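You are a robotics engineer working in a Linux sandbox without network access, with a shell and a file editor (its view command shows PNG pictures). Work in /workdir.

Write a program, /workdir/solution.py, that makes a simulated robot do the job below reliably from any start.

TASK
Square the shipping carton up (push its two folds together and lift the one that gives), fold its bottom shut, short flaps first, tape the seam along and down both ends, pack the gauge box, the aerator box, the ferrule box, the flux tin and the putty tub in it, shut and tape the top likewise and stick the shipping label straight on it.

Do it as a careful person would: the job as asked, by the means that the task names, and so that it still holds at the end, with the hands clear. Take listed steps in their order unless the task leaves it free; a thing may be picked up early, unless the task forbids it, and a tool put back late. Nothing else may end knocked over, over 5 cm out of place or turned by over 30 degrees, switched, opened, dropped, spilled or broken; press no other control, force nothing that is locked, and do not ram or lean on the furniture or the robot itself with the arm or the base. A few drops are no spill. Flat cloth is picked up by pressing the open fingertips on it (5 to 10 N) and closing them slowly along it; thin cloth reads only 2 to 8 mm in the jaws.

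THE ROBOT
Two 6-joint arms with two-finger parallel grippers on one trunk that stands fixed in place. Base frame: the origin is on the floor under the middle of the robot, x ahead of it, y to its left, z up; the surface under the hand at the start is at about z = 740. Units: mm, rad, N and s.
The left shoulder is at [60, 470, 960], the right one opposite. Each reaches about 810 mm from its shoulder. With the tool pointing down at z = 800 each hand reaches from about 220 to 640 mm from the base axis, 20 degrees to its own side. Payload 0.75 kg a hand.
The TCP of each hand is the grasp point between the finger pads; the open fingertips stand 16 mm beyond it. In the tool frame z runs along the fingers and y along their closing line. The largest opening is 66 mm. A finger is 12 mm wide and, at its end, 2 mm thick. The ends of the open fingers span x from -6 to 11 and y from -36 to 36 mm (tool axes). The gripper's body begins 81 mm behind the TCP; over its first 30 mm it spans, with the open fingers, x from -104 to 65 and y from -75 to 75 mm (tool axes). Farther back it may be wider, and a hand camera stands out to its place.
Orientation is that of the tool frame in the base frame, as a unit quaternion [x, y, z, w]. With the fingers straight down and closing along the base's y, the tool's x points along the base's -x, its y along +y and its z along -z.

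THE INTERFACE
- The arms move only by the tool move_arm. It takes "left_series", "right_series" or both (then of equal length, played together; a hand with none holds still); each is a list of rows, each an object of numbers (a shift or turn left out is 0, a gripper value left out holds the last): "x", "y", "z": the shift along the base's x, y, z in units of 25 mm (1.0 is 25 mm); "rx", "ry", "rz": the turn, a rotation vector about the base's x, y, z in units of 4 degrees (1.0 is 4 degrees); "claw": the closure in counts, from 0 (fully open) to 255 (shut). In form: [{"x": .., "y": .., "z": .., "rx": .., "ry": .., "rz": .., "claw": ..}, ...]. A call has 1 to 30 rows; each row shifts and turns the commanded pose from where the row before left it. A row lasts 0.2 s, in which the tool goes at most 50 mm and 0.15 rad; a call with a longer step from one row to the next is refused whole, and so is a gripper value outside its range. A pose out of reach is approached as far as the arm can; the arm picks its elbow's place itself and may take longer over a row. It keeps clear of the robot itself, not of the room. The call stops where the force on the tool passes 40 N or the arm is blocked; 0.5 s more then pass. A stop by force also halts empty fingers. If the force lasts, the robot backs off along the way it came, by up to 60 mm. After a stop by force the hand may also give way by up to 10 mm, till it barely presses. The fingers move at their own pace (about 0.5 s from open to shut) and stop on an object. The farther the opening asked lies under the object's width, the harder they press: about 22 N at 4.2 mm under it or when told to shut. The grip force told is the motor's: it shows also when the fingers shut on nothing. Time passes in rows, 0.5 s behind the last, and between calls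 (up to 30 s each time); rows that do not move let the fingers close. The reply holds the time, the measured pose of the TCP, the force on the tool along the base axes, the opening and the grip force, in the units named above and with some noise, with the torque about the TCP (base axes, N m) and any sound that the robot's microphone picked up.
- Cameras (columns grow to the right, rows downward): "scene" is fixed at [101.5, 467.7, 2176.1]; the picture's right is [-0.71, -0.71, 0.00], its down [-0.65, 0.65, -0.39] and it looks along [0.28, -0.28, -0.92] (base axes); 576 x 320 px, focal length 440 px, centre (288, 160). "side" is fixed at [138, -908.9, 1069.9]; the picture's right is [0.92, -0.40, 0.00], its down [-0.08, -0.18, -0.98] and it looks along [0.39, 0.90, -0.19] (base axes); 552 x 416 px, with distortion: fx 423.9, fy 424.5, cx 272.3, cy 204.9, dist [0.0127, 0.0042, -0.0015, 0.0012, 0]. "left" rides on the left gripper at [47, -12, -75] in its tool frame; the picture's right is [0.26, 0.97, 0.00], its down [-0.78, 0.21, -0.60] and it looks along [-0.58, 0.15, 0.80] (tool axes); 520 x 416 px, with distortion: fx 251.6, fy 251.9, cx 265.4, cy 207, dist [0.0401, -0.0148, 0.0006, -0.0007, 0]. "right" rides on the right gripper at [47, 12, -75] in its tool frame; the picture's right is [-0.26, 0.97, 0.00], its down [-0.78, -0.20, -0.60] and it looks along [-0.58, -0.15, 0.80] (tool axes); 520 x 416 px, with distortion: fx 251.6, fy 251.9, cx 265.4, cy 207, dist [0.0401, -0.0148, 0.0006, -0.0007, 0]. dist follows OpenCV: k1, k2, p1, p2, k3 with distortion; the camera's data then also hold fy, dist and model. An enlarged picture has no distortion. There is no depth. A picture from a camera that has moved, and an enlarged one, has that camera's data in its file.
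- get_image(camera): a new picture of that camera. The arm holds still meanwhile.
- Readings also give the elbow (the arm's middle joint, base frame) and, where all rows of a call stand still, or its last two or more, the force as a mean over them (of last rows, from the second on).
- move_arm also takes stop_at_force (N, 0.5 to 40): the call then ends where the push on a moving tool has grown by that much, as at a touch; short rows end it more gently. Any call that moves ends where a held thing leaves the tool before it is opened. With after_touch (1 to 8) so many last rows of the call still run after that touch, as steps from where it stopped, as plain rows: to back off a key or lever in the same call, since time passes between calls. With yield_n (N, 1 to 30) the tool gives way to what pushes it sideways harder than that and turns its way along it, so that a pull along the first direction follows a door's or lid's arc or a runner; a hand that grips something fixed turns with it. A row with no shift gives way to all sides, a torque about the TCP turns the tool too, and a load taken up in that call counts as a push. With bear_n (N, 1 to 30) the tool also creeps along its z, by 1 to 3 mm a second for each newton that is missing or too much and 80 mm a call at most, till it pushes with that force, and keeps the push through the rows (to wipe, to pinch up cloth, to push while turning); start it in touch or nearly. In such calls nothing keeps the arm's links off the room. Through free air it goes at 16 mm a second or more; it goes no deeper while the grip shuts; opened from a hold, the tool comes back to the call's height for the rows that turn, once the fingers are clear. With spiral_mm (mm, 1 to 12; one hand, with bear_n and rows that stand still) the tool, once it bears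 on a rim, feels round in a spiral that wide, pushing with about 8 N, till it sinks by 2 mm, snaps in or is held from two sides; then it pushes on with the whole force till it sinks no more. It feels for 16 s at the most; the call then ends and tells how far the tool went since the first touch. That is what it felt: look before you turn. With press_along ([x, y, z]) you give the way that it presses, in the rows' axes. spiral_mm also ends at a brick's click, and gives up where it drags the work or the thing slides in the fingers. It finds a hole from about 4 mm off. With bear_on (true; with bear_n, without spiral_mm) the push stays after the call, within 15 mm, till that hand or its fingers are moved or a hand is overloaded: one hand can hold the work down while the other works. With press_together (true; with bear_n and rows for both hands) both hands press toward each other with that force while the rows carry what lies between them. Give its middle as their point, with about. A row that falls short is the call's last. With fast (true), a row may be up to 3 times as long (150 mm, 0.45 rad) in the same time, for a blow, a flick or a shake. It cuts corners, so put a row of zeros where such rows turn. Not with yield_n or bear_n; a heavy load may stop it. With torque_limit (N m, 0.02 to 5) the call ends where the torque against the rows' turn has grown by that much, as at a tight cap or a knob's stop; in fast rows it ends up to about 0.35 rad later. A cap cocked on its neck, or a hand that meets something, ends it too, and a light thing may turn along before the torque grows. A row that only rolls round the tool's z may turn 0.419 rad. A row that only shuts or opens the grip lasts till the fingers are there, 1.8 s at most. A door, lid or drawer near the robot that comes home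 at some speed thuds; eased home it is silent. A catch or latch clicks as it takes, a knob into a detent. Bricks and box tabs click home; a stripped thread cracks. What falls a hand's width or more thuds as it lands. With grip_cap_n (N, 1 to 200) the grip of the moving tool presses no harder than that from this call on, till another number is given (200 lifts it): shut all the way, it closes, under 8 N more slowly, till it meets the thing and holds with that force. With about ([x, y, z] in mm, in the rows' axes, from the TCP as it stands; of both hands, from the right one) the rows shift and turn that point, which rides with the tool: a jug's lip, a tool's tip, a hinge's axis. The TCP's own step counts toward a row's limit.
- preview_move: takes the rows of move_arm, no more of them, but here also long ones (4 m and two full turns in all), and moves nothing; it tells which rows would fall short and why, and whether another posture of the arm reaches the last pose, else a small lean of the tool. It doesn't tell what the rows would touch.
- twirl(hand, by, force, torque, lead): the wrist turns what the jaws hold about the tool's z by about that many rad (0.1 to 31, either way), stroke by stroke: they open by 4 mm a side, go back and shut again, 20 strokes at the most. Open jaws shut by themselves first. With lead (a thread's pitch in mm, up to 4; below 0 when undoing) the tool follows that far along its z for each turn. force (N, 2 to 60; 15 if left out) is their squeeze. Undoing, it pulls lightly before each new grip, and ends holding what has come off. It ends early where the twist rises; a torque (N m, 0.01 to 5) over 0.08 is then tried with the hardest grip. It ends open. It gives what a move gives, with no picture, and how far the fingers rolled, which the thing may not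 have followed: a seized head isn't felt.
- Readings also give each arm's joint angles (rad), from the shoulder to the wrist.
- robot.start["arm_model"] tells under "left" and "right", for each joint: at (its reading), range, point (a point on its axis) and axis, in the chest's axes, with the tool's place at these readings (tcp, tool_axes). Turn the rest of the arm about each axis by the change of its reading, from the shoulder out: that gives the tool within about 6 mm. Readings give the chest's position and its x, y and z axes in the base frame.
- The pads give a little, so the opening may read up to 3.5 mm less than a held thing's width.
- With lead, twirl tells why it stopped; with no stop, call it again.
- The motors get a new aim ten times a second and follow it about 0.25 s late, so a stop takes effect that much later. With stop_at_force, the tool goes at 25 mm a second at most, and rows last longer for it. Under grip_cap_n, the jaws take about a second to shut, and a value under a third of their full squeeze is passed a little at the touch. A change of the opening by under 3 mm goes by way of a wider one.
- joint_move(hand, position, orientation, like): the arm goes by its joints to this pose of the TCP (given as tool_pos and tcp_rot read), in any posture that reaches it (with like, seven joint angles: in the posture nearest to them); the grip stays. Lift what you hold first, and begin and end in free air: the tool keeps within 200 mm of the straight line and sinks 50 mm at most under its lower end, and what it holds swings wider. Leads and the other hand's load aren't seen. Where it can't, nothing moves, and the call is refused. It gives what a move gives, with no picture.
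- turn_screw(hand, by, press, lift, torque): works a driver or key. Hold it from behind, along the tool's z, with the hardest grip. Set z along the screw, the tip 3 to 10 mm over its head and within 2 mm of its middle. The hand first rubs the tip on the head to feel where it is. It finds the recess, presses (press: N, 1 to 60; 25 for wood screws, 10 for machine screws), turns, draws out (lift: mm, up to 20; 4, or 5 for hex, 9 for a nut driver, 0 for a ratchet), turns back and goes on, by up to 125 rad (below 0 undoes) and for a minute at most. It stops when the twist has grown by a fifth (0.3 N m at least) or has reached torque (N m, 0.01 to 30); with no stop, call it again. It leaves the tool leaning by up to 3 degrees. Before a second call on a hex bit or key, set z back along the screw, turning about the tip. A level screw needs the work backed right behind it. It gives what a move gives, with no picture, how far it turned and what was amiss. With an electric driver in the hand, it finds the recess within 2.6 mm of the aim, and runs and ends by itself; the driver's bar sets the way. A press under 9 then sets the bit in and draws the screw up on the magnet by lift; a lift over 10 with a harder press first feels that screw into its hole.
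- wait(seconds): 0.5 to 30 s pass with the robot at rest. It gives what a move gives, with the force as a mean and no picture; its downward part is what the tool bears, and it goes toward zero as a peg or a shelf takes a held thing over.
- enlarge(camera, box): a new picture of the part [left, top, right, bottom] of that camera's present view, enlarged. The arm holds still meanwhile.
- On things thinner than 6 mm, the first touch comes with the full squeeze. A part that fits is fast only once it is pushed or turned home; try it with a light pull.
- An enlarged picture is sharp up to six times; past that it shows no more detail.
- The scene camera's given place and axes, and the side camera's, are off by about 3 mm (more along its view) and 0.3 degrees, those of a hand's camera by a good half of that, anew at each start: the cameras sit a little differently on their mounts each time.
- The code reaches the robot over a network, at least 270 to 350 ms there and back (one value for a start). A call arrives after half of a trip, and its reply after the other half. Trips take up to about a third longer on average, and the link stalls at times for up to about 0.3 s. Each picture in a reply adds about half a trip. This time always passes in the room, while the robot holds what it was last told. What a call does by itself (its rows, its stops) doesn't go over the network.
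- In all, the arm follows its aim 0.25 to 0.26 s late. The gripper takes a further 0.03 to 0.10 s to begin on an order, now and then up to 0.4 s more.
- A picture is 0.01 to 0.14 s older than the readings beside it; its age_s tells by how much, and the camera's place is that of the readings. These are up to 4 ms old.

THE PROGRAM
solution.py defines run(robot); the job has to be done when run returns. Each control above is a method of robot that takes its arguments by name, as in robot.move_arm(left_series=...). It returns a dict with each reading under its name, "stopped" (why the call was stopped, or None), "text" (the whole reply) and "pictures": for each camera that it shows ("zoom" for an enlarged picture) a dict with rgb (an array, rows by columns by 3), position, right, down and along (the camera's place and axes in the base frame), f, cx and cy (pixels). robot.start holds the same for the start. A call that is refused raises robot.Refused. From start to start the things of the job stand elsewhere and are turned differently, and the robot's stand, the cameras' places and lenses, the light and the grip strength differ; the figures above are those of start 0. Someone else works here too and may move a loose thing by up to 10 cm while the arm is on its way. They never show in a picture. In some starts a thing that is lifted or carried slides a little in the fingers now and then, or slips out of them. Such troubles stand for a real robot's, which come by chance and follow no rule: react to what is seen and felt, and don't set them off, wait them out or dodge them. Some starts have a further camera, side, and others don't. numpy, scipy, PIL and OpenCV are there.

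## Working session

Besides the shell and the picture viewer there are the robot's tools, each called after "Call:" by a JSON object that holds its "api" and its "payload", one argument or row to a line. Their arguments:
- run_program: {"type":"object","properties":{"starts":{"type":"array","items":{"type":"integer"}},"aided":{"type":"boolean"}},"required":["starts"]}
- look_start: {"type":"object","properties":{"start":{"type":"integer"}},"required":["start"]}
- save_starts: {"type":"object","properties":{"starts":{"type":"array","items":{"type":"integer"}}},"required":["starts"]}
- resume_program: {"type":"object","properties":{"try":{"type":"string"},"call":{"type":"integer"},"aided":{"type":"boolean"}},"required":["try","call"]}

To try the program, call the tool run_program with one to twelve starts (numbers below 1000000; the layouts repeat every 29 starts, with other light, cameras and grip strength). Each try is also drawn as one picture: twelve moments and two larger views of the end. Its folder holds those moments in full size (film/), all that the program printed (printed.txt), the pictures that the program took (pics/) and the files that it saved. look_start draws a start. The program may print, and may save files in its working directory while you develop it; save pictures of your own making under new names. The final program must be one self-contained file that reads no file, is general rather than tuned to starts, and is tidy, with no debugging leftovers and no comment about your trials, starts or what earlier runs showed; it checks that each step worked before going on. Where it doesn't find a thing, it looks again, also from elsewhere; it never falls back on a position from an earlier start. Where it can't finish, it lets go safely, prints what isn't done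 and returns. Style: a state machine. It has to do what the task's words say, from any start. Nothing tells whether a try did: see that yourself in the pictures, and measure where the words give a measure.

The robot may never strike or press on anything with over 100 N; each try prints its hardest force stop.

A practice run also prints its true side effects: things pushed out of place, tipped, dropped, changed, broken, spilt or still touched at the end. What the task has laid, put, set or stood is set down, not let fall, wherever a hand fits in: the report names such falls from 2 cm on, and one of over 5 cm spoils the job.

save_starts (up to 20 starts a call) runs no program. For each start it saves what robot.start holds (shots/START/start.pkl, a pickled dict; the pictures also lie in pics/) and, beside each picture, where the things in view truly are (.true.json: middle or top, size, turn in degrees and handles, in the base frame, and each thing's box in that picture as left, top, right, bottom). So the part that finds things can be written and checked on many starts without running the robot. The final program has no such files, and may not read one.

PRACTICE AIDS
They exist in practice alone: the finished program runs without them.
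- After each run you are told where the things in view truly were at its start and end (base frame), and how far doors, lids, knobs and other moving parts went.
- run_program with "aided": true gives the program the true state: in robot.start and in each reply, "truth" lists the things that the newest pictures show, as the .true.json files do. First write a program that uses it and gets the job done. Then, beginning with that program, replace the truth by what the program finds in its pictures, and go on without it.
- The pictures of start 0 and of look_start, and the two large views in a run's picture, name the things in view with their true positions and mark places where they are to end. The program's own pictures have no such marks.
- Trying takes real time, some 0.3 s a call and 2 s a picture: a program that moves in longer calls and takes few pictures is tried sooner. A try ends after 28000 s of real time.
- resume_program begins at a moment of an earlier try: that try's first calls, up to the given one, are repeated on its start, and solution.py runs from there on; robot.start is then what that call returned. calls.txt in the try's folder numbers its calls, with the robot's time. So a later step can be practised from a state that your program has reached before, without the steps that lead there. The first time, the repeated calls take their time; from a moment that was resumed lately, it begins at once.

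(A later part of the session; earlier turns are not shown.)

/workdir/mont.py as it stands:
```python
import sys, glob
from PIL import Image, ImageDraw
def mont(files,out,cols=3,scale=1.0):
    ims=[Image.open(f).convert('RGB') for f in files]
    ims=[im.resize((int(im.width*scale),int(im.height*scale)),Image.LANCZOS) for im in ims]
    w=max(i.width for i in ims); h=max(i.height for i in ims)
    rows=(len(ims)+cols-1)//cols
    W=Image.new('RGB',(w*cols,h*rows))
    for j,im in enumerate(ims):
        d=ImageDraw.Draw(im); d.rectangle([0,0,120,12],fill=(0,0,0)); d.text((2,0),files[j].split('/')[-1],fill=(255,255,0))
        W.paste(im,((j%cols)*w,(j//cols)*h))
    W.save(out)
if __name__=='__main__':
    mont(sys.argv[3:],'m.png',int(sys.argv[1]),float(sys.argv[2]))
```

```bash
cd /workdir; cat fin/e_sight.py; cat pic.py; cat sm.sh lg.sh
```

```text
# ---------------------------------------------------------------- finding shapes in pictures

# Hue and its leeway, and the saturations between which a pixel comes to count, all against the table's grey.
COLOURS = {'brown': (63, 24, 0.12, 0.38), 'orange': (64, 12, 0.56, 0.72), 'red': (32, 14, 0.25, 0.6),
           'yellow': (78, 11, 0.5, 0.8), 'green': (162, 35, 0.12, 0.32), 'blue': (-115, 30, 0.16, 0.4),
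           'purple': (-28, 30, 0.12, 0.3)}
UNSEEN = 0.35   # what a hidden pixel counts for in a search

Edges = namedtuple('Edges', 'a b t normal pixel')   # at t between two corners, the outline crosses this pixel
Fit = namedtuple('Fit', 'x match seen')             # the share of the visible outline that is met, the visible share


def ramp(value, low, high):
    return np.clip((value - low) / (high - low), 0, 1)


def tint(rgb):
    logs = np.log(rgb.astype(np.float32) + 6)
    return np.stack([logs[..., 0] - logs[..., 1], (logs[..., 0] + logs[..., 1]) / 2 - logs[..., 2]], -1)


class Picture:
    """A pinhole picture; the columns of its camera's R are right, down and along."""

    def __init__(self, data):
        self.rgb = np.ascontiguousarray(data['rgb'])
        left, _, right = np.linalg.svd(np.column_stack([data['right'], data['down'], data['along']]))
        self.camera = self.reported = Pose(np.array(data['position'], float), left @ right)
        self.f, self.centre = float(data['f']), vec(data['cx'], data['cy']) - 0.5
        self.size = np.array(self.rgb.shape[1::-1])

    def pixel(self, points, camera=None):
        camera = camera or self.camera
        q = (points - camera.p) @ camera.R
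        return q[..., :2] / np.maximum(q[..., 2:], 10) * self.f + self.centre

    def shows(self, pixels):
        return ((pixels >= 0) & (pixels <= self.size - 1)).all(-1)

    def scale(self, points):
        """Pixels to the millimetre at these points."""
        return self.f / np.maximum((points - self.camera.p) @ self.camera.R[:, 2], 30)

    def sample(self, image, pixels, outside=0.0):
        return cv2.remap(image, pixels.astype(np.float32), None, cv2.INTER_LINEAR, borderValue=outside)

    def table(self, middle, reach):
        """The colours of the table, or of what hides it, round a point."""
        steps = np.linspace(-reach, reach, 40)
        pixels = self.pixel(np.stack(np.meshgrid(middle[0] + steps, middle[1] + steps, [TABLE]), -1)[:, :, 0])
        return self.sample(self.rgb, pixels)[self.shows(pixels)]

    def grey(self, middle, reach):
        """The table's tint: the commonest among the lighter pixels that are not brown."""
        colours = self.table(middle, reach)
        tints = tint(colours[colours.min(1) > 45])
        grey = np.median(tints[tints[:, 1] < np.percentile(tints[:, 1], 40)], 0)
        for _ in range(5):
            off = np.linalg.norm(tints - grey, axis=1)
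            grey = tints[off <= max(0.06, off.min())].mean(0)
        return grey

    def lightness(self, grey, middle, reach, usual):
        """The table's lightness round a point."""
        colours = self.table(middle, reach)
        plain = colours[(np.linalg.norm(tint(colours) - grey, axis=1) < 0.15) & (colours.min(1) > 35)]
        return float(np.percentile(plain.mean(1), 60)) if len(plain) > 40 else usual

    def develop(self, grey, lightness):
        """Works out hue, saturation and lightness against the table's."""
        smooth = cv2.GaussianBlur(self.rgb.astype(np.float32), (0, 0), 0.7)
        a, b = np.moveaxis(tint(smooth) - grey.astype(np.float32), -1, 0)
        self.hue, self.saturation, self.light = np.degrees(np.arctan2(b, a)), np.hypot(a, b), smooth.mean(2) / lightness
        self.dark = ((self.light < 0.56) & (self.saturation < 0.3) | (self.light < 0.17)).astype(np.float32)
        return self

    def screen(self, balls):
        """Counts the dull pixels behind these balls as hidden."""
        behind = np.zeros_like(self.dark)
        for pixel, radius in zip(self.pixel(balls[:, :3]), balls[:, 3] * self.scale(balls[:, :3])):
            cv2.circle(behind, tuple(int(k) for k in np.clip(pixel, -1e4, 1e4)), int(radius), 1, cv2.FILLED)
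        self.dark = np.maximum(self.dark, behind * ((self.light < 0.95) & (self.saturation < 0.15)))

    def share(self, *colours):
        """For each pixel, how far it is of one of the colours."""
        shares = []
        for colour in colours:
            if colour == 'white':
                shares.append(ramp(self.light, 1.2, 1.45) * ramp(self.saturation, 0.3, 0.2))
            else:
                hue, leeway, low, high = COLOURS[colour]
                shares.append(ramp(self.saturation, low, high) * ramp(self.light, 0.1, 0.2)
                              * ramp(np.abs(wrap(self.hue - hue)), 1.3 * leeway, 0.7 * leeway))
        return np.minimum(sum(shares), 1).astype(np.float32)

    def cover(self, parts):
        return fill([self.pixel(part) for part in parts], self.size)


def fill(polygons, size):
    image = np.zeros(size[::-1], np.float32)
    for points in polygons:
        cv2.fillConvexPoly(image, cv2.convexHull(np.clip(points * 16, -1e6, 1e6).round().astype(np.int32)), 1, shift=4)
    return image


def search(picture, share, shape, x, reach, turns, cell):
    """The place and heading near x where the shape covers most of the colour and has least of it round about."""
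    eye = picture.camera.p
    height = np.vstack(shape(x))[:, 2].mean()
    shadows = [[(eye[:2] - x[:2] + (part - eye)[:, :2] * (height - eye[2]) / (part[:, 2:] - eye[2])) / cell
                for part in shape(x + turn * np.eye(len(x))[2])] for turn in turns]
    n, m = int(np.abs(np.vstack(sum(shadows, []))).max()) + 7, (np.ones(2) * reach / cell).astype(int)
    spans = [x[i] + cell * np.arange(-n - m[i], n + m[i] + 1) for i in (0, 1)]
    pixels = picture.pixel(np.stack(np.meshgrid(*spans, [height]), -1)[:, :, 0])
    plan, sure = picture.sample(np.maximum(share, UNSEEN * picture.dark), pixels, UNSEEN), picture.sample(share, pixels)
    best = None
    for turn, shadow in zip(turns, shadows):
        inside = fill([part + n for part in shadow], (2 * n + 1, 2 * n + 1))
        around = cv2.dilate(inside, np.ones((11, 11))) - inside
        marks = cv2.matchTemplate(plan, inside / inside.sum() - around / around.sum(), cv2.TM_CCORR)
        covered = cv2.matchTemplate(sure, inside / inside.sum(), cv2.TM_CCORR)
        marks = np.minimum(marks, 2 * covered)
        j, i = np.unravel_index(marks.argmax(), marks.shape)
        if best is None or marks[j, i] > best[0]:
            best = marks[j, i], x + np.r_[cell * (i - m[0]), cell * (j - m[1]), turn, np.zeros(len(x) - 3)]
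    return best


def outline(picture, share, parts, reach):
    """Where the colour ends within reach of the parts' outline; how many points of it are in sight, and of how many."""
    points = np.vstack(parts)
    pixels, scale = picture.pixel(points), float(np.median(picture.scale(points)))
    found, first = [], 0
    for part in parts:
        hull = first + cv2.convexHull(pixels[first:first + len(part)].astype(np.float32), returnPoints=False)[:, 0]
        for a, b in zip(hull, np.roll(hull, -1)):
            n = math.ceil(norm(points[a] - points[b]) / 4 - 0.3)
            found += [(a, b, (i + 0.5) / n) for i in range(n)]
        first += len(part)
    a, b, t = np.array(found).T
    a, b, t = a.astype(int), b.astype(int), t[:, None]
    middle, along = picture.pixel(points[a] * (1 - t) + points[b] * t), pixels[b] - pixels[a]
    normal = along[:, ::-1] * (1, -1) / (np.linalg.norm(along, axis=1, keepdims=True) + 1e-9)
    width, span = max(3, round(2 * scale)), max(2, round(reach * scale))
    rims = cv2.findContours(picture.cover(parts).astype(np.uint8), cv2.RETR_EXTERNAL, cv2.CHAIN_APPROX_SIMPLE)[0]
    cover = cv2.drawContours(np.zeros_like(share), rims, -1, 1, cv2.FILLED)
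    free = picture.sample(cover, middle[:, None] + normal[:, None] * vec(2, 2 + width)[:, None]).max(1) < 0.2
    if not free.any():
        return Edges(a[free], b[free], t[free], normal[free], middle[free]), 0, 1
    free = np.flatnonzero(free)[np.unique((middle[free] / (3 * scale)).round(), return_index=True, axis=0)[1]]
    a, b, t, middle, normal = a[free], b[free], t[free], middle[free], normal[free]
    lines = middle[:, None] + normal[:, None] * (np.arange(-span - width, span + width) + 0.5)[:, None]
    sums, dark = (np.pad(np.cumsum(values, 1), ((0, 0), (1, 0))) / width for values in
                  (picture.sample(share, lines), np.maximum(picture.sample(picture.dark, lines), ~picture.shows(lines))))
    inner, outer = sums[:, width:-width] - sums[:, :-2 * width], sums[:, 2 * width:] - sums[:, width:-width]
    hidden = dark[:, 2 * width:] - dark[:, width:-width] > 0.4
    steps = np.where(hidden, 0, inner - outer)
    rows, k = np.arange(len(a)), (steps - 0.25 * np.abs(np.linspace(-1, 1, 2 * span + 1))).argmax(1)
    good = steps[rows, k] > 0.5
    offset = k - span + (inner + outer - 1)[rows, k] * width * 0.5
    edges = Edges(*(value[good] for value in (a, b, t, normal, middle + normal * offset[:, None])))
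    return edges, int((good | ~hidden[:, span - 2:span + 3].any(1)).sum()), len(a)


def misfit(picture, edges, parts, camera=None):
    """By how many millimetres the parts' outline is off the edges."""
    points = np.vstack(parts)
    points = points[edges.a] * (1 - edges.t) + points[edges.b] * edges.t
    return ((picture.pixel(points, camera) - edges.pixel) * edges.normal).sum(1) / picture.scale(points)


def solve(errors, x, expected, spread, tolerance, rounds=3):
    """Robust least squares, with each number believed to lie within its spread of the expected value."""
    for _ in range(rounds):
        error = errors(x)
        slopes = np.column_stack([errors(x + step) - error for step in np.diag(spread / 100)]) * 100
        weighted = slopes.T * (0.3 / (1 + (error / tolerance) ** 2))
        x = x - spread * np.linalg.solve(weighted @ slopes + np.eye(len(x)), weighted @ error + (x - expected) / spread)
    return x


def fit(picture, share, shape, x, spread, reaches=(10, 6, 4, 3), expected=None):
    """Draws a shape onto the edges of its colour."""
    expected, spread = x if expected is None else expected, np.array(spread, float)
    for reach in reaches:
        edges, visible, whole = outline(picture, share, shape(x), reach)
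        if len(edges.a) < 6:
            return Fit(x, 0.0, 0.0)
        x = solve(lambda k: misfit(picture, edges, shape(k)), x, expected, spread, reach / 3)
    leeway = 1.5 + 0.5 / float(picture.scale(shape(x)[0][0]))
    return Fit(x, float((np.abs(misfit(picture, edges, shape(x))) < leeway).sum()) / visible, visible / whole)
"""pic.py cols scale run:from-to[:camera] ... : the enlarged pictures of those calls of my log"""
import sys,re,glob,os
def pics(run):
    calls=[(int(m[1]),m[2]) for m in re.finditer(r'^== (\d+) enlarge (\w+)',open(f'/workdir/runs/{run}/log.txt').read(),re.M)]
    files=sorted(glob.glob(f'/workdir/runs/{run}/pics/*zoom.png'),key=lambda f:int(os.path.basename(f).split('_')[0]))
    return [(n,c,f) for (n,c),f in zip(calls,files[len(files)-len(calls):])]
if __name__=='__main__':
    out=[]
    for a in sys.argv[3:]:
        run,span,*cam=a.split(':'); lo,hi=(list(map(int,span.split('-')))*2)[:2]
        for n,c,f in pics(run):
            if lo<=n<=hi and (not cam or c[0] in cam[0]):
                g=f'/tmp/{run[-7:].replace("start","s")}_{n}{c[0]}.png'; os.system(f'cp {f} {g}'); out.append(g)
    print(*[os.path.basename(f) for f in out]); os.system(f'cd /workdir; python3 mont.py {sys.argv[1]} {sys.argv[2]} '+' '.join(out))
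#!/bin/bash
# sm.sh run : states, results and troubles
for f in /workdir/runs/$1*/log.txt; do echo; echo "#### $f"; awk '/^== /{n=$2} /^## (TROUBLE|RESULT|ROLL|[a-z_]+ >)/{print n": "substr($0,4)}' $f | grep -E "${2:-.}" | sed -E 's/ cpu[0-9m]+//; s/, / /g; s/\.0//g; s/np.int64//g; s/np.float64//g; s/array//g; s/\. / /g; s/ +/ /g' | cut -c1-${3:-190}; done
#!/bin/bash
# lg.sh run from to : log lines of those calls
awk -v a=$2 -v b=$3 '/^== /{n=$2} n>=a && n<=b' /workdir/runs/$1/log.txt | grep -v '^## fit' | sed -E 's/\. / /g; s/\.\]/]/g; s/\[ +/[/g; s/ +/ /g; s/move_arm //; s/ trim\[-?0 -?0 -?0\]//; s/ push\[-?0 -?0 -?0\]//' | { [ -z "$Q" ] && sed -E 's/ q\[.*//' || cat; } | awk '/^== /{printf "\n%s",substr($0,4);next}{printf " |%s",substr($0,1,230)}'; echo
```

```bash
cd /workdir; python3 pic.py 3 0.9 068_start142:342-346 068_start142:495:r 068_start142:766-770 068_start142:920:r
```

```text
tart142_342l.png tart142_346r.png tart142_495r.png tart142_766l.png tart142_770r.png tart142_920r.png
```

View /workdir/m.png

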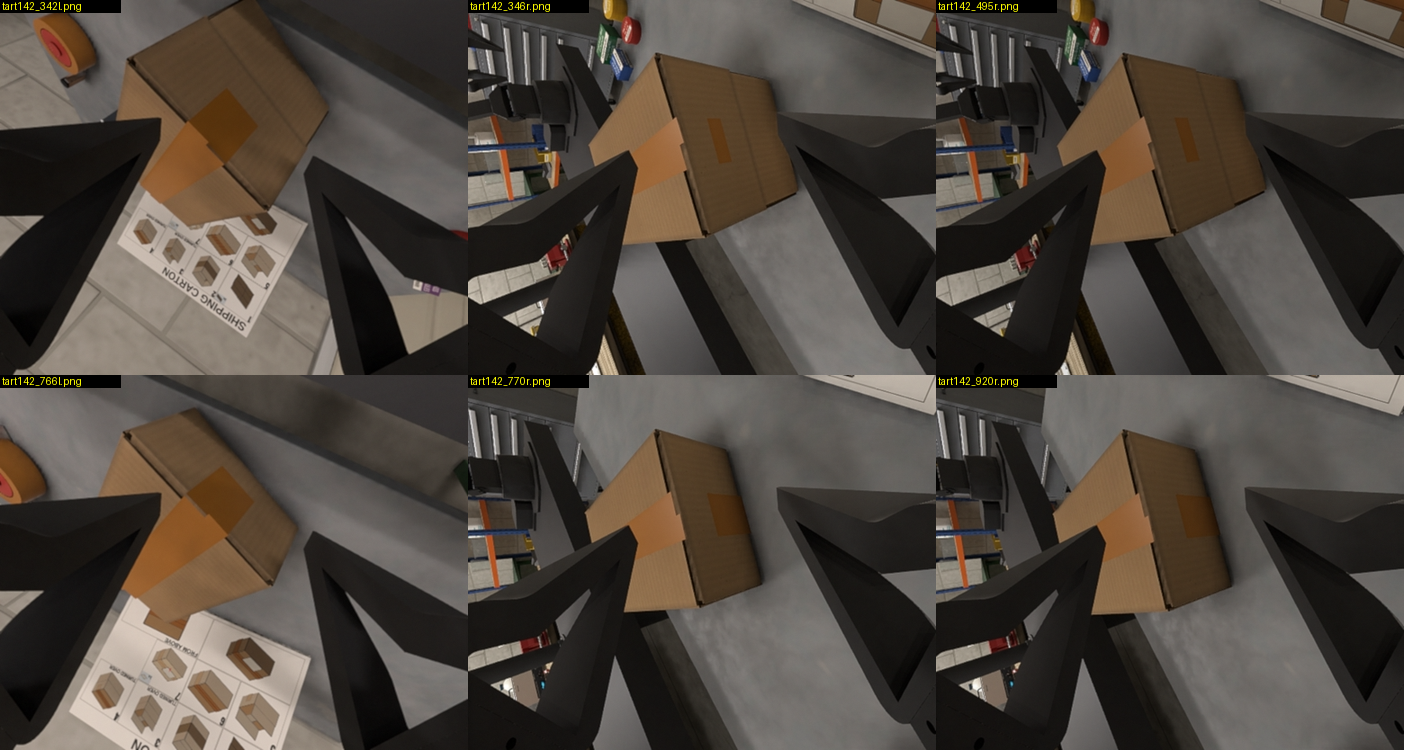

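```bash
cd /workdir; ./sm.sh 068 "ROLL|held_gun|inspect " 250 | grep -v "ROLL 1[6789][0-9]\|ROLL [0-9]" | grep -v "inspect >" | awk '/held_gun/{h=$0; next} /ROLL/{print h} {print}' | sed 's/RESULT //' | cut -c1-210
```

```text
#### /workdir/runs/068_start114/log.txt
327: held_gun (([141 31 133.]) ([ 1 -1 0.])) 
338: ROLL -126 0 -41 r; -122 0 -32 r; -122 4 -5 r; -116 2 8 ; -109 -1 14 r; -91 1 14 ; -66 -2 14 rr; -45 1 13 r; -22 -2 13 r
363: stow_gun > inspect 06:48 [362 -78 -29 88 75 82 52 53] bb=90 bt=1 fb=90 lb=94 lw=88 rb=97 [[316 -159 876] -29 90]
377: inspect ((1) [(40) (40)]) 
604: held_gun (([137 32 136.]) ([ 2 -3 1.])) 
615: ROLL -126 0 -44 r; -124 1 -30 r; -122 -2 -12 r; -116 5 7 ; -106 2 15 r; -89 0 14 r; -66 -2 14 r; -47 -1 14 r; -23 0 14 r
640: stow_gun > inspect 07:03 [396 -93 -28 92 80 79 48 49] bb=90 bt=90 fb=90 ft=90 lb=90 lt=95 lw=88 rb=90 rt=90 [[357 -179 792] 152 90]
654: inspect ((1) [(40) (40)]) 

#### /workdir/runs/068_start115/log.txt
343: held_gun (([120 34 155.]) ([ 0 -10 0.])) 
353: ROLL -122 1 -45 r; -120 0 -30 r; -120 1 -12 r; -111 5 9 ; -103 2 12 ; -89 -3 11 r; -64 -3 11 r; -46 -1 10 r; -22 0 10 r
378: stow_gun > inspect 06:48 [377 -74 -21 90 77 84 58 50] bb=90 fb=90 lb=92 lw=88 rb=96 [[341 -161 876] -21 90]
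392: inspect ((1) [(40) (40)]) 
613: held_gun (([119 33 155.]) ([ 0 -10 -0.])) 
624: ROLL -124 3 -43 r; -124 0 -31 r; -123 0 -11 r; -114 4 8 ; -106 0 11 ; -91 -2 10 r; -66 -1 10 r; -45 -1 9 r; -23 -1 9 r
647: stow_gun > inspect 07:03 [400 -93 -28 93 80 87 56 49] bb=90 bt=90 fb=90 ft=90 lb=90 lt=95 lw=88 rb=90 rt=90 [[356 -179 792] 152 90]
661: inspect ((1) [(40) (40)]) 

#### /workdir/runs/068_start118/log.txt
295: held_gun (([145 33 128.]) ([1 1 1.])) 
307: ROLL -128 -2 -38 r; -127 0 -31 r; -126 -2 -11 r; -112 7 13 ; -107 2 14 ; -92 -1 14 r; -69 -3 13 r; -46 -1 13 r; -23 -1 13 r
332: stow_gun > inspect 06:46 [386 -68 -24 88 79 83 52 56] bb=90 bt=2 fb=90 ft=2 lb=94 lw=88 rb=96 [[346 -150 876] -24 90]
346: inspect ((1) [(40) (40)]) 
609: held_gun (([138 31 136.]) ([ 2 -2 1.])) 
620: ROLL -127 0 -43 r; -125 -1 -30 r; -125 1 -11 r; -119 3 7 ; -106 1 14 ; -91 -2 13 r; -68 -2 13 r; -47 -1 13 r; -23 0 13 r
645: stow_gun > inspect 07:02 [396 -93 -28 92 68 77 47 51] bb=90 bt=90 fb=90 ft=90 lb=90 lt=96 lw=88 rb=90 rt=90 [[356 -176 792] 152 90]
659: inspect ((1) [(40) (40)]) 

#### /workdir/runs/068_start119/log.txt
327: held_gun (([141 34 134.]) ([ 1 -2 1.])) 
338: ROLL -128 -1 -42 r; -126 -1 -32 r; -126 3 -8 r; -119 4 8 ; -111 1 14 r; -93 -1 14 ; -69 -3 14 rr; -46 0 14 r; -24 0 14 r
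362: stow_gun > inspect 06:47 [375 -61 -24 88 80 85 53 54] bb=90 bt=2 fb=90 lb=93 lw=88 rb=94 [[335 -141 876] -23 90]
376: inspect ((1) [(40) (40)]) 
598: held_gun (([137 33 139.]) ([ 1 -4 1.])) 
609: ROLL -127 1 -42 r; -125 1 -30 r; -125 1 -10 r; -118 3 8 ; -106 2 13 r; -92 -2 13 r; -67 -2 13 r; -46 0 13 r; -25 0 13 r
633: stow_gun > inspect 07:01 [398 -93 -29 91 80 84 47 49] bb=90 bt=90 fb=90 ft=90 lb=90 lt=93 lw=88 rb=90 rt=90 [[355 -173 792] 152 90]
647: inspect ((1) [(40) (40)]) 

#### /workdir/runs/068_start122/log.txt

#### /workdir/runs/068_start123/log.txt
285: held_gun (([129 35 146.]) ([-0 -6 0.])) 
296: ROLL -124 2 -45 r; -122 1 -29 r; -121 -1 -12 r; -116 3 7 ; -109 1 14 ; -90 -1 14 r; -64 -1 13 rr; -45 -2 13 r; -26 1 13 r
320: stow_gun > inspect 06:46 [381 -65 -23 88 79 85 53 53] bb=90 fb=90 lb=96 lw=88 rb=96 [[347 -143 876] -23 90]
334: inspect ((1) [(40) (40)]) 
561: held_gun (([118 32 162.]) ([ 0 -11 -0.])) 
572: ROLL -127 1 -43 r; -125 1 -31 r; -125 1 -11 r; -115 5 9 ; -106 0 11 ; -91 -1 11 r; -68 -2 11 r; -45 -1 10 r; -24 -1 10 r
596: stow_gun > inspect 07:01 [399 -93 -28 92 80 81 49 48] bb=90 bt=90 fb=90 ft=90 lb=90 lt=95 lw=88 rb=90 rt=90 [[364 -175 792] 152 90]
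610: inspect ((1) [(40) (40)]) 

#### /workdir/runs/068_start133/log.txt
331: held_gun (([129 34 146.]) ([-0 -7 1.])) 
343: ROLL -125 0 -41 r; -122 -1 -30 r; -122 1 -9 r; -110 6 12 ; -101 2 13 ; -89 -3 13 r; -66 -2 13 r; -46 -1 13 r; -22 0 13 r
368: stow_gun > inspect 06:48 [413 -51 -30 89 78 74 53 51] bb=90 bt=1 fb=90 lb=93 lw=89 rb=95 [[372 -121 876] -29 90]
382: inspect ((1) [(40) (40)]) 
621: held_gun (([123 35 153.]) ([-0 -9 1.])) 
634: ROLL -125 1 -40 r; -125 0 -28 r; -124 0 -11 r; -116 4 7 ; -109 1 13 ; -92 -1 13 r; -68 -2 12 r; -46 -1 12 r; -23 0 12 r
660: stow_gun > inspect 07:04 [399 -93 -28 91 78 77 50 48] bb=90 bt=90 fb=90 ft=90 lb=90 lt=95 lw=89 rb=90 rt=90 [[364 -170 792] 152 90]
674: inspect ((1) [(40) (40)]) 

#### /workdir/runs/068_start134/log.txt
367: held_gun (([115 32 161.]) ([ 0 -12 -0.])) 
378: ROLL -128 0 -44 r; -125 -2 -32 r; -125 0 -10 r; -103 9 10 r; -104 -1 10 ; -90 -2 10 r; -66 -2 10 r; -44 -3 10 r; -23 0 10 r
403: stow_gun > inspect 06:49 [388 -67 -22 88 78 80 52 52] bb=90 fb=90 lb=94 lw=88 rb=91 [[355 -143 876] -22 90]
417: inspect ((1) [(40) (40)]) 

#### /workdir/runs/068_start136/log.txt
304: held_gun (([137 32 134.]) ([ 1 -3 0.])) 
315: ROLL -128 1 -45 r; -126 1 -30 r; -125 1 -11 r; -117 6 11 r; -114 1 13 ; -93 1 15 ; -68 -2 15 rr; -47 -1 15 r; -21 -1 15 r
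339: stow_gun > inspect 06:46 [373 -54 -29 88 76 85 52 51] bb=90 bt=-1 fb=90 lb=94 lw=88 rb=98 [[335 -125 876] -29 90]
353: inspect ((1) [(40) (40)]) 
576: held_gun (([138 33 134.]) ([ 1 -2 1.])) 
587: ROLL -127 0 -44 r; -124 2 -31 r; -123 1 -13 r; -115 4 10 ; -110 0 14 ; -93 0 14 r; -67 0 14 r; -46 -1 14 r; -25 0 14 r
611: stow_gun > inspect 07:02 [397 -93 -28 91 78 80 46 46] bb=90 bt=90 fb=90 ft=90 lb=90 lt=97 lw=88 rb=90 rt=90 [[366 -166 792] 153 90]
625: inspect ((1) [(40) (40)]) 

#### /workdir/runs/068_start140/log.txt
388: held_gun (([120 34 153.]) ([ 1 -10 1.])) 
399: ROLL -120 2 -46 r; -118 2 -30 r; -118 0 -11 r; -109 5 7 ; -100 1 14 ; -85 0 13 r; -61 -2 13 r; -45 -1 13 r; -21 1 13 r
423: stow_gun > inspect 06:49 [417 -59 -31 89 80 87 55 56] bb=90 fb=90 lb=94 lw=90 rb=94 [[372 -128 876] -31 90]
437: inspect ((1) [(40) (40)]) 
717: held_gun (([124 33 152.]) ([ 0 -9 1.])) 
728: ROLL -122 2 -45 r; -121 0 -32 r; -121 1 -10 r; -113 4 7 ; -104 0 13 ; -90 -3 13 r; -65 -1 12 r; -47 -1 12 r; -23 1 12 r
753: stow_gun > inspect 07:06 [397 -95 -28 91 80 85 48 48] bb=90 bt=90 fb=90 ft=90 lb=90 lt=95 lw=89 rb=90 rt=90 [[359 -169 792] 153 90]
767: inspect ((1) [(40) (40)]) 

#### /workdir/runs/068_start141/log.txt
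297: held_gun (([120 35 151.]) ([-1 -9 -0.])) 
309: ROLL -123 3 -43 r; -121 -2 -33 r; -120 1 -10 r; -112 5 11 ; -109 0 12 ; -92 0 12 r; -68 -2 12 rr; -44 -1 11 r; -22 -3 11 r
334: stow_gun > inspect 06:46 [368 -71 -30 89 80 85 54 54] bb=90 fb=90 ft=1 lb=94 lw=88 rb=95 [[324 -148 876] -29 90]
348: inspect ((1) [(40) (40)]) 
576: held_gun (([126 35 149.]) ([-0 -8 0.])) 
587: ROLL -122 2 -44 r; -121 1 -29 r; -120 1 -11 r; -115 4 7 ; -106 0 13 ; -91 -1 12 r; -68 -3 12 r; -45 -2 11 r; -22 -1 11 r
612: stow_gun > inspect 07:02 [398 -91 -28 91 80 86 50 49] bb=90 bt=90 fb=90 ft=90 lb=90 lt=96 lw=88 rb=90 rt=90 [[362 -174 792] 153 90]
626: inspect ((1) [(40) (40)]) 

#### /workdir/runs/068_start142/log.txt
297: held_gun (([131 35 146.]) ([-0 -6 1.])) 
308: ROLL -119 2 -43 r; -116 -1 -32 ; -116 4 -4 ; -112 2 7 ; -112 -2 12 ; -102 -3 14 SNAPr; -68 2 13 r; -47 -2 13 r; -23 -1 12 rr
333: stow_gun > inspect 06:46 [385 -53 -22 87 80 84 51 55] bb=90 bt=-2 fb=90 ft=1 lb=96 lw=88 rb=97 [[341 -134 876] -23 90]
347: inspect ((1) [(40) (8)]) 
372: held_gun (([121 34 161.]) ([ 0 -10 1.])) 
383: ROLL -118 1 -44 ; -116 1 -31 ; -116 4 -10 ; -113 2 7 ; -109 -1 15 ; -90 0 15 r; -66 -1 14 rr; -47 -1 14 r; -24 -1 14 r
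407: stow_gun > inspect 06:51 [385 -52 -22 87 90 81 90 88] bb=90 bt=-2 fb=90 ft=1 lb=96 lw=88 rb=97 [[341 -133 876] -23 90]
421: inspect ((1) [(40) (8)]) 
445: held_gun (([123 33 158.]) ([ 0 -10 0.])) 
456: ROLL -120 5 -43 ; -119 2 -29 ; -118 -2 -10 ; -113 3 6 ; -106 0 13 r; -92 -1 13 r; -68 -3 13 r; -45 0 12 r; -23 -2 12 r
482: stow_gun > inspect 06:55 [384 -50 -22 87 90 83 90 79] bb=90 bt=-2 fb=90 lb=96 lw=88 rb=97 [[341 -133 876] -23 90]
496: inspect ((1) [(40) (8)]) 
719: held_gun (([116 32 160.]) ([ 1 -11 0.])) 
730: ROLL -121 1 -45 ; -119 1 -30 ; -118 0 -11 ; -117 3 8 ; -108 0 12 r; -94 -2 12 r; -67 -3 11 r; -49 1 11 r; -22 0 11 r
757: stow_gun > inspect 07:11 [398 -94 -28 92 76 85 48 50] bb=90 bt=90 fb=90 ft=90 lb=90 lt=95 lw=88 rb=90 rt=90 [[353 -178 792] 152 90]
771: inspect ((1) [(40) (0)]) 
793: held_gun (([117 31 160.]) ([ 0 -11 -0.])) 
805: ROLL -119 4 -42 ; -119 1 -31 ; -119 1 -10 ; -113 4 8 ; -107 1 12 ; -92 -2 11 r; -68 -3 11 r; -46 -1 11 r; -24 -1 11 rr
831: stow_gun > inspect 07:16 [399 -95 -28 92 90 87 90 85] bb=90 bt=90 fb=90 ft=90 lb=90 lt=95 lw=88 rb=90 rt=90 [[355 -180 792] 152 90]
845: inspect ((1) [(40) (0)]) 
869: held_gun (([129 35 149.]) ([ 0 -6 1.])) 
881: ROLL -118 2 -42 ; -116 1 -29 ; -116 -1 -11 ; -114 4 9 ; -107 1 15 ; -92 -2 14 r; -69 -3 14 r; -45 0 13 r; -23 -1 13 r
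907: stow_gun > inspect 07:21 [401 -98 -28 92 90 85 90 86] bb=90 bt=90 fb=90 ft=90 lb=90 lt=95 lw=88 rb=90 rt=90 [[356 -182 792] 152 90]
921: inspect ((1) [(40) (0)]) 
```

```bash
cd /workdir; ./lg.sh 068_start142 286 304 | cut -c1-260; ./lg.sh 068_start142 712 726 | cut -c1-260;  ./lg.sh 068_start119 592 605 | cut -c1-260
```

```text
286 wait t686.2 |## MARK tape@286
287 enlarge scene |## spot carton True [385.3 -52.9 -22.4 87 80 83.7 51.2 55.2] true [341.0, -135.0, 876.0] -23.0 bb=53 fb=53 ft=1 lb=96 lw=88 rb=97 
288 enlarge right |## RESULT held_gun (array([128., 35., 145]), array([-0., -7., 0])) 
289 23 l t694.3 | l p[321 -19 1034] miss[0 1 0] r0 F[-2 10 -2] w0.0
290 3 l t696.5 | l p[321 -20 1035] miss[-1 2 -1] r1 F[-1 6 -1] w66.1
291 enlarge scene
292 1 l t698.3 | l p[315 -22 1008] miss[-2 -1 -4] r1 F[1 -1 3] w66.1
293 2 l t699.6 | l p[313 -23 1004] miss[-0 0 1] r1 trim[-1 -1 -2] F[0 -2 4] w66.1
294 14 l t703.3 | l p[310 -23 935] miss[3 0 -1] r0 trim[-1 -1 -2] F[-1 -1 24] push[0 0 -14] w65.1
295 30 r t710.2 | r p[543 -166 985] miss[-0 -4 5] r1 F[-10 -1 -8] w21.9
296 26 r t716.3 | r p[554 -112 963] miss[-0 -1 12] r1 F[12 10 3] w21.9
297 enlarge right |## RESULT held_gun (array([131., 35., 146]), array([-0., -6., 1])) 
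298 8 r t719.9 | r p[525 -110 888] miss[-1 0 -4] r1 F[-12 -6 -8] w21.9
299 2 r t721.2 | r p[524 -109 885] miss[-0 -1 -1] r1 trim[-1 0 -3] F[-0 0 -3] w21.9
300 6 r t723.3 | r p[496 -97 885] miss[9 -6 3] r3 trim[-1 0 -3] F[16 5 -1] push[-4 2 0] w22.9 | !! heard: rip
301 3 r t724.8 | r p[492 -98 895] miss[14 -4 4] r3 trim[-1 -1 -1] F[8 -0 -8] push[-4 2 0] w22.8
302 5 r t726.6 | r p[494 -93 923] miss[12 -9 -6] r3 trim[-1 -0 2] F[15 5 -0] push[-4 2 0] w22.8
303 6 r t728.6 | r p[490 -94 935] miss[15 -9 -1] r2 trim[-2 -3 -2] F[13 6 2] push[-3 1 0] w22.7
304 4 r t730.3 | r p[488 -97 940] miss[9 -2 1] r1 trim[-3 -4 -2] F[11 8 3] push[-2 1 -1] w22.1

712 enlarge scene
713 1 l t1715.1 | l p[328 -57 918] miss[1 -1 3] r1 F[1 -2 3] w66.2
714 2 l t1716.3 | l p[328 -58 916] miss[1 -0 4] r0 trim[1 -1 2] F[-2 11 -0] w66.2
715 2 l t1717.5 | l p[328 -59 921] miss[1 2 0] r0 trim[1 -1 5] F[-1 3 1] w66.2
716 14 l t1721.2 | l p[327 -57 851] miss[1 -0 0] r1 trim[1 -1 5] F[-4 8 23] push[0 0 -14] w64.9
717 30 r t1728.3 | r p[548 -247 966] miss[-0 2 5] r1 F[-8 -0 -7] w22.0
718 29 r t1734.9 | r p[560 -170 888] miss[-0 1 4] r1 F[4 3 -1] w22.0
719 enlarge right |## RESULT held_gun (array([116., 32., 160]), array([1., -11., 0])) 
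720 8 r t1738.2 | r p[533 -165 800] miss[-2 0 1] r1 F[-10 -4 -5] w22.0
721 2 r t1739.5 | r p[532 -164 800] miss[-2 -0 0] r1 trim[-1 0 0] F[0 0 -3] w22.0
722 6 r t1741.5 | r p[506 -150 799] miss[7 -6 5] r2 trim[-1 0 0] F[15 3 -4] push[-4 2 0] w22.5
723 3 r t1743.0 | r p[503 -149 814] miss[10 -6 2] r3 trim[-2 -1 4] F[16 3 -4] push[-4 2 0] w22.6
724 5 r t1744.8 | r p[503 -150 833] miss[10 -5 1] r3 trim[-2 -1 6] F[13 2 -6] push[-4 2 0] w22.6
725 6 r t1746.8 | r p[503 -147 852] miss[10 -8 -2] r2 trim[-2 -1 7] F[12 5 -1] push[-3 1 0] w22.4
726 4 r t1748.5 | r p[493 -145 856] miss[12 -6 1] r2 trim[-3 -3 5] F[11 7 -0] push[-2 1 -1] w21.8 | !! heard: rip

592 enlarge scene
593 1 l t1410.2 | l p[329 -59 925] miss[0 3 -5] r0 F[1 -1 3] w65.9
594 2 l t1411.4 | l p[328 -57 921] miss[2 1 -0] r1 trim[0 2 -3] F[1 -3 4] w65.9
595 14 l t1415.0 | l p[327 -52 850] miss[2 -3 1] r0 trim[0 2 -3] F[-2 2 20] push[0 0 -14] w65.8
596 30 r t1422.1 | r p[477 -151 975] miss[2 -4 -2] r1 F[-9 -3 -9] w21.7
597 26 r t1428.2 | r p[539 -165 895] miss[3 -4 2] r1 F[10 8 -2] w21.7
598 enlarge right |## RESULT held_gun (array([137., 33., 139]), array([1., -4., 1])) 
599 9 r t1431.8 | r p[527 -166 802] miss[2 0 -1] r0 F[-10 -3 -5] w21.7
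600 2 r t1433.1 | r p[528 -165 802] miss[1 -1 -2] r0 trim[1 0 -1] F[-11 -4 -5] w21.7
601 6 r t1435.1 | r p[510 -154 803] miss[2 -2 2] r2 trim[1 0 -1] F[13 -0 -5] push[-4 2 0] w21.9 | !! heard: rip
602 3 r t1436.5 | r p[508 -153 814] miss[4 -3 2] r2 trim[1 -0 0] F[16 1 -5] push[-4 2 0] w22.1 | !! heard: rip
603 5 r t1438.3 | r p[508 -153 834] miss[4 -3 0] r2 trim[1 -1 2] F[15 2 -4] push[-4 2 0] w22.2 | !! heard: rip
604 6 r t1440.3 | r p[502 -148 852] miss[9 -8 -2] r2 trim[0 -2 2] F[12 3 -1] push[-3 1 0] w22.2
605 4 r t1441.9 | r p[492 -143 858] miss[12 -9 -0] r2 trim[-1 -3 1] F[9 6 -1] push[-2 1 -1] w21.8 | !! heard: rip
```

```bash
cd /workdir; ./sm.sh 068 "ROLL [0-9]" 250 | grep -v "ROLL 1[6789][0-9]" | grep . | sed -E 's/.*runs.068_start([0-9]+).*/\1/' | cut -c1-150
```

```text
114
349: ROLL 16 0 12 rr; 67 1 10 rr; 106 0 8 rr; 131 -1 5 r; 145 -5 -13 ; 127 0 -12 r; 123 -2 -23 ; 123 -2 -38 r
625: ROLL 23 -1 13 rrr; 61 -2 11 r; 106 0 10 rr; 144 -6 -5 ; 136 -2 -8 ; 122 3 -8 r; 122 1 -22 ; 122 -1 -36 rSNAPr
627: ROLL 151 3 -43 ; 181 1 2 
115
364: ROLL 22 -1 9 rr; 62 -1 7 r; 106 -3 5 rr; 141 -2 -6 r; 138 -1 -11 ; 123 3 -11 r; 121 1 -25 ; 120 0 -39 r
366: ROLL 149 2 -46 ; 181 0 3 
634: ROLL 23 -2 8 rr; 62 1 7 rrr; 105 1 6 rr; 138 -5 -6 ; 137 -2 -8 ; 123 4 -8 r; 122 0 -21 r; 122 0 -35 r
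636: ROLL 154 4 -41 ; 181 -1 0 
118
318: ROLL 21 0 12 rr; 63 -2 11 rr; 106 2 10 rr; 145 -8 -9 r; 136 0 -9 ; 121 2 -8 r; 118 1 -20 ; 117 0 -34 r
320: ROLL 150 5 -41 ; 182 1 0 
631: ROLL 24 -2 13 rrr; 61 1 11 r; 105 1 11 rr; 139 -8 -7 ; 139 2 -4 ; 122 2 -6 r; 120 0 -19 ; 120 0 -34 r
633: ROLL 155 5 -41 ; 182 0 -1 
119
348: ROLL 24 -3 13 rr; 61 -1 10 rr; 107 0 9 rr; 144 -2 -3 r; 137 -3 -10 ; 120 1 -8 r; 119 0 -21 r; 119 -1 -35 
350: ROLL 151 4 -44 ; 183 1 2 
619: ROLL 24 -2 13 rrr; 62 0 11 r; 105 0 11 rrr; 144 -5 -4 ; 136 -2 -8 ; 122 4 -6 r; 121 0 -20 ; 121 -1 -35 rSNAPr
621: ROLL 150 2 -42 ; 182 2 0 
122
123
307: ROLL 23 -2 12 rr; 64 -1 10 rr; 106 -1 8 rr; 128 -1 7 r; 144 -2 -7 ; 128 0 -6 r; 127 -1 -20 ; 126 0 -32 r
309: ROLL 159 3 -40 ; 184 1 1 
583: ROLL 24 -2 10 rrr; 61 -1 8 r; 107 1 7 rr; 140 -6 -8 ; 137 1 -9 ; 122 1 -11 r; 121 1 -23 ; 121 0 -36 r
585: ROLL 154 4 -43 ; 182 2 0 
133
354: ROLL 21 -3 11 rr; 65 2 10 r; 105 -1 9 rr; 146 -6 -9 r; 138 -1 -12 ; 123 2 -12 r; 121 1 -24 ; 121 0 -38 r
356: ROLL 150 4 -39 ; 180 -1 -4 
646: ROLL 24 -3 11 rr; 62 0 10 rr; 107 0 9 rrr; 138 -8 -8 ; 137 1 -7 ; 124 3 -8 r; 124 1 -21 ; 124 1 -35 r
648: ROLL 153 3 -41 ; 181 0 1 
134
389: ROLL 23 -3 10 rrr; 61 0 9 r; 104 0 9 rr; 142 -8 -10 r; 136 1 -6 ; 119 3 -7 r; 119 0 -20 ; 119 1 -33 r
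391: ROLL 151 4 -42 ; 182 1 3 
136
326: ROLL 16 -1 13 rr; 68 2 12 r; 103 -2 11 rr; 148 -5 -7 r; 135 -1 -10 ; 120 1 -10 r; 117 1 -23 r; 117 0 -37 
328: ROLL 148 3 -44 ; 183 1 0 
597: ROLL 21 0 14 rr; 64 -1 11 rr; 108 1 10 rrr; 142 -6 -5 ; 136 -3 -9 ; 122 2 -8 r; 120 -2 -22 r; 120 0 -35 SNAPr
599: ROLL 149 5 -43 ; 185 1 0 
140
409: ROLL 21 -5 12 rr; 64 0 11 rr; 103 0 9 rr; 144 -6 -8 r; 137 0 -9 ; 122 1 -9 r; 120 0 -23 r; 119 0 -36 
411: ROLL 150 4 -39 ; 181 2 -1 
739: ROLL 24 -2 11 rrr; 62 -1 9 r; 106 0 8 rrr; 140 -8 -7 ; 137 2 -6 ; 120 2 -6 r; 119 0 -20 ; 118 1 -34 r
741: ROLL 152 4 -42 ; 180 0 1 
141
320: ROLL 19 1 10 rr; 64 -1 8 r; 104 -1 7 rr; 129 -1 5 r; 144 -3 -10 ; 126 1 -9 r; 125 1 -22 ; 125 0 -35 r
597: ROLL 23 -3 10 rrr; 66 1 8 rr; 104 1 7 r; 138 -7 -7 r; 138 -1 -8 ; 122 4 -8 r; 121 0 -22 ; 121 -1 -35 r
599: ROLL 153 4 -42 ; 182 0 0 
142
319: ROLL 24 -4 10 rr; 63 -4 5 rr; 111 0 3 rr; 130 1 2 r; 136 3 0 ; 120 -2 -6 r; 120 0 -20 r; 119 0 -32 
321: ROLL 156 5 -41 ; 183 -1 1 
393: ROLL 24 -3 13 rr; 66 -1 7 rr; 107 -1 5 rr; 129 -1 3 r; 144 -2 -7 ; 124 1 -6 r; 120 0 -19 ; 120 0 -31 r
395: ROLL 157 4 -41 ; 185 0 1 
467: ROLL 23 -2 11 rr; 63 -2 7 rr; 107 1 6 rr; 134 -1 3 r; 139 -2 -7 ; 117 1 -5 r; 117 1 -20 ; 117 0 -33 r
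469: ROLL 153 5 -38 ; 181 -1 0 
742: ROLL 19 -3 11 rr; 66 2 9 rr; 105 -2 7 rr; 139 -7 -4 ; 137 2 -5 ; 120 1 -7 r; 119 1 -18 ; 118 1 -33 r
744: ROLL 153 4 -41 ; 183 1 2 
817: ROLL 19 1 10 rr; 66 -2 9 rr; 107 -1 7 rr; 138 -8 -7 ; 137 2 -6 ; 118 3 -6 r; 118 1 -18 ; 118 0 -31 r
819: ROLL 154 3 -41 ; 184 2 -1 
893: ROLL 21 -2 12 rr; 69 -1 8 rr; 102 -1 6 r; 136 -3 2 r; 138 0 -7 ; 121 2 -6 r; 117 -1 -19 r; 117 -1 -32 SNAPr
895: ROLL 154 6 -41 ; 185 3 1 
```

```bash
cd /workdir; for s in 115 141; do n=$(grep -n "MARK lay_label" runs/068_start$s/log.txt | head -1 | cut -d: -f1); sed -n "$((n-12)),$((n+50))p" runs/068_start$s/log.txt | grep -v "^   [lr] p" | cut -c1-200; done
```

```text
== 674 move_arm 3 r t1646.8
== 675 move_arm 5 r t1648.7
== 676 move_arm 13 r t1652.1
== 677 enlarge scene
## fit [ 685.3 -262.4   17.9] match 0.00 seen 0.00
## spot label False [ 679.3 -277.4   17.9] true [566.0, -317.0, 890.0] -72.0 
## take_label > lay_label cpu1m176 07:05 [400, -93, -28, 93, 90, 92, 80, 90] bb=90 bt=90 fb=90 ft=90 lb=90 lt=95 lw=88 rb=90 rt=90 [[356.0, -179.0, 792.0], 152.0, 90]
== 678 wait  t1654.0
## MARK lay_label@678
== 679 enlarge scene
## fit [399.7 -93.2 -27.9  93.1  90.   93.   78.8  90. ] match 0.79 seen 0.67
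## fit [412.8 -68.4 -27.7  88.9  -1.1  17.2   0.5   0. ] match 0.42 seen 0.93
## fit [ 378.8 -102.   -10.6   80.     0.     3.   -57.   -52.7] match 0.14 seen 0.90
## fit [411.  -71.5 -27.6  90.   60.   96.2   2.9   0. ] match 0.47 seen 0.80
## fit [400.7 -93.5 -28.   92.8  90.   88.3  25.   26.9] match 0.68 seen 0.67
## fit [409.3 -74.5 -16.6  81.3  90.   87.   -3.7 -25. ] match 0.34 seen 0.87
## fit [399.4 -92.9 -27.9  93.1  80.   84.1  73.5  61.8] match 0.80 seen 0.66
## spot carton True [399.7 -93.2 -27.9  93.1  90.   93.   78.8  90. ] true [356.0, -179.0, 792.0] 152.0 bb=90 bt=90 fb=90 ft=90 lb=90 lt=95 lw=88 rb=90 rt=90 
== 680 move_arm 4 r t1657.5
== 681 joint_move  t1659.4
== 682 move_arm 30 r t1666.3
== 683 move_arm 19 r t1670.9
== 684 enlarge scene
## fit [403.7 -84.  -33.5  96.8  90.   91.5  86.8  90. ] match 0.64 seen 0.51
## TROUBLE lay_label the carton is no longer where it was bb=90 bt=90 fb=90 ft=90 lb=90 lt=95 lw=88 rb=90 rt=90 [[356.0, -179.0, 792.0], 152.0, 90]
== 685 get_image side
== 686 enlarge side
## bb=90 bt=90 fb=90 ft=90 lb=90 lt=95 lw=88 rb=90 rt=90 [[356.0, -179.0, 792.0], 152.0, 90]
== 687 wait  t1674.0
## MARK lay_label@687
== 688 enlarge scene
## fit [403.  -84.8 -33.   96.4  90.   91.7  86.1  90. ] match 0.63 seen 0.50
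## fit [379.6 -66.5 -26.5  90.4   0.   -1.1   8.2   2.3] match 0.36 seen 0.48
## fit [386.9 -59.8 -32.6  94.1   0.   -0.3 -58.  -58. ] match 0.12 seen 0.79
## fit [411.6 -69.1 -32.1  95.5  60.   96.9   5.3   0. ] match 0.37 seen 0.64
## fit [403.5 -85.8 -32.9  95.5  90.   87.1  25.1  25.7] match 0.47 seen 0.54
## fit [421.1 -49.1 -13.9  80.5  90.   87.9 -30.  -25. ] match 0.25 seen 0.77
## fit [399.5 -89.2 -29.8  93.4  80.   82.7  73.6  60. ] match 0.59 seen 0.46
## spot carton True [403.  -84.8 -33.   96.4  90.   91.7  86.1  90. ] true [356.0, -179.0, 792.0] 152.0 bb=90 bt=90 fb=90 ft=90 lb=90 lt=95 lw=88 rb=90 rt=90 
== 689 move_arm 2 lr t1676.9
== 690 enlarge scene
## fit [404.6 -82.3 -34.7  98.   90.   78.8  90.3  90. ] match 0.61 seen 0.52
== 691 move_arm 2 r t1678.8
== 692 move_arm 4 r t1680.5
== 693 move_arm 4 r t1682.1
== 694 move_arm 4 r t1683.8
== 695 move_arm 4 r t1685.4
== 696 move_arm 4 r t1687.1
== 638 move_arm 3 r t1597.9
== 639 move_arm 5 r t1599.8
== 640 move_arm 13 r t1603.5
== 641 enlarge scene
## fit [ 691.6 -387.    17.2] match 0.00 seen 0.00
## spot label False [ 676.6 -396.    25.2] true [577.0, -451.0, 890.0] -65.0 
## take_label > lay_label cpu0m171 07:04 [399, -92, -28, 92, 90, 89, 79, 90] bb=90 bt=90 fb=90 ft=90 lb=90 lt=96 lw=88 rb=90 rt=90 [[362.0, -174.0, 792.0], 153.0, 90]
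== 642 wait  t1605.6
## MARK lay_label@642
== 643 enlarge scene
## fit [398.7 -91.8 -27.6  91.3  90.   88.5  78.5  90. ] match 0.92 seen 0.66
## spot carton True [398.7 -91.8 -27.6  91.3  90.   88.5  78.5  90. ] true [362.0, -174.0, 792.0] 153.0 bb=90 bt=90 fb=90 ft=90 lb=90 lt=96 lw=88 rb=90 rt=90 
== 644 move_arm 30 r t1613.4
== 645 move_arm 30 r t1620.4
== 646 move_arm 7 r t1622.9
== 647 enlarge scene
## fit [401.6 -85.2 -31.4  94.8  90.   87.4  84.   90.6] match 0.67 seen 0.48
## TROUBLE lay_label the carton is no longer where it was bb=90 bt=90 fb=90 ft=90 lb=90 lt=96 lw=88 rb=90 rt=90 [[362.0, -174.0, 792.0], 153.0, 90]
== 648 get_image side
== 649 enlarge side
## bb=90 bt=90 fb=90 ft=90 lb=90 lt=96 lw=88 rb=90 rt=90 [[362.0, -174.0, 792.0], 153.0, 90]
== 650 wait  t1626.5
## MARK lay_label@650
== 651 enlarge scene
## fit [401.4 -86.  -31.   94.5  90.   87.5  83.8  90. ] match 0.68 seen 0.49
## fit [372.8 -71.  -21.5  89.8   0.    4.7   1.7   0. ] match 0.23 seen 0.49
## fit [360.3 -71.9 -23.2  87.4   0.   -0.1 -58.  -58. ] match 0.16 seen 0.84
## fit [403.3 -82.4 -21.4  85.1  60.   93.6   1.1   0. ] match 0.42 seen 0.52
## fit [401.5 -87.  -30.6  93.4  90.   88.1  25.8  25.5] match 0.42 seen 0.51
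## fit [401.4 -86.2 -23.4  87.1  90.   89.3 -25.8 -25. ] match 0.30 seen 0.74
## fit [397.5 -92.6 -27.3  91.   80.   83.3  76.3  75. ] match 0.78 seen 0.41
## spot carton True [401.4 -86.  -31.   94.5  90.   87.5  83.8  90. ] true [362.0, -174.0, 792.0] 153.0 bb=90 bt=90 fb=90 ft=90 lb=90 lt=96 lw=88 rb=90 rt=90 
== 652 move_arm 2 lr t1629.5
== 653 enlarge scene
## fit [402.7 -83.6 -32.3  95.8  90.   87.3  86.   89.6] match 0.70 seen 0.44
== 654 move_arm 2 r t1631.6
== 655 move_arm 2 r t1632.9
== 656 move_arm 4 r t1634.7
== 657 move_arm 4 r t1636.4
== 658 move_arm 4 r t1638.1
== 659 move_arm 4 r t1639.8
== 660 move_arm 4 r t1641.5
== 661 move_arm 3 r t1643.0
== 662 move_arm 3 r t1644.5
== 663 move_arm 24 r t1650.3
```

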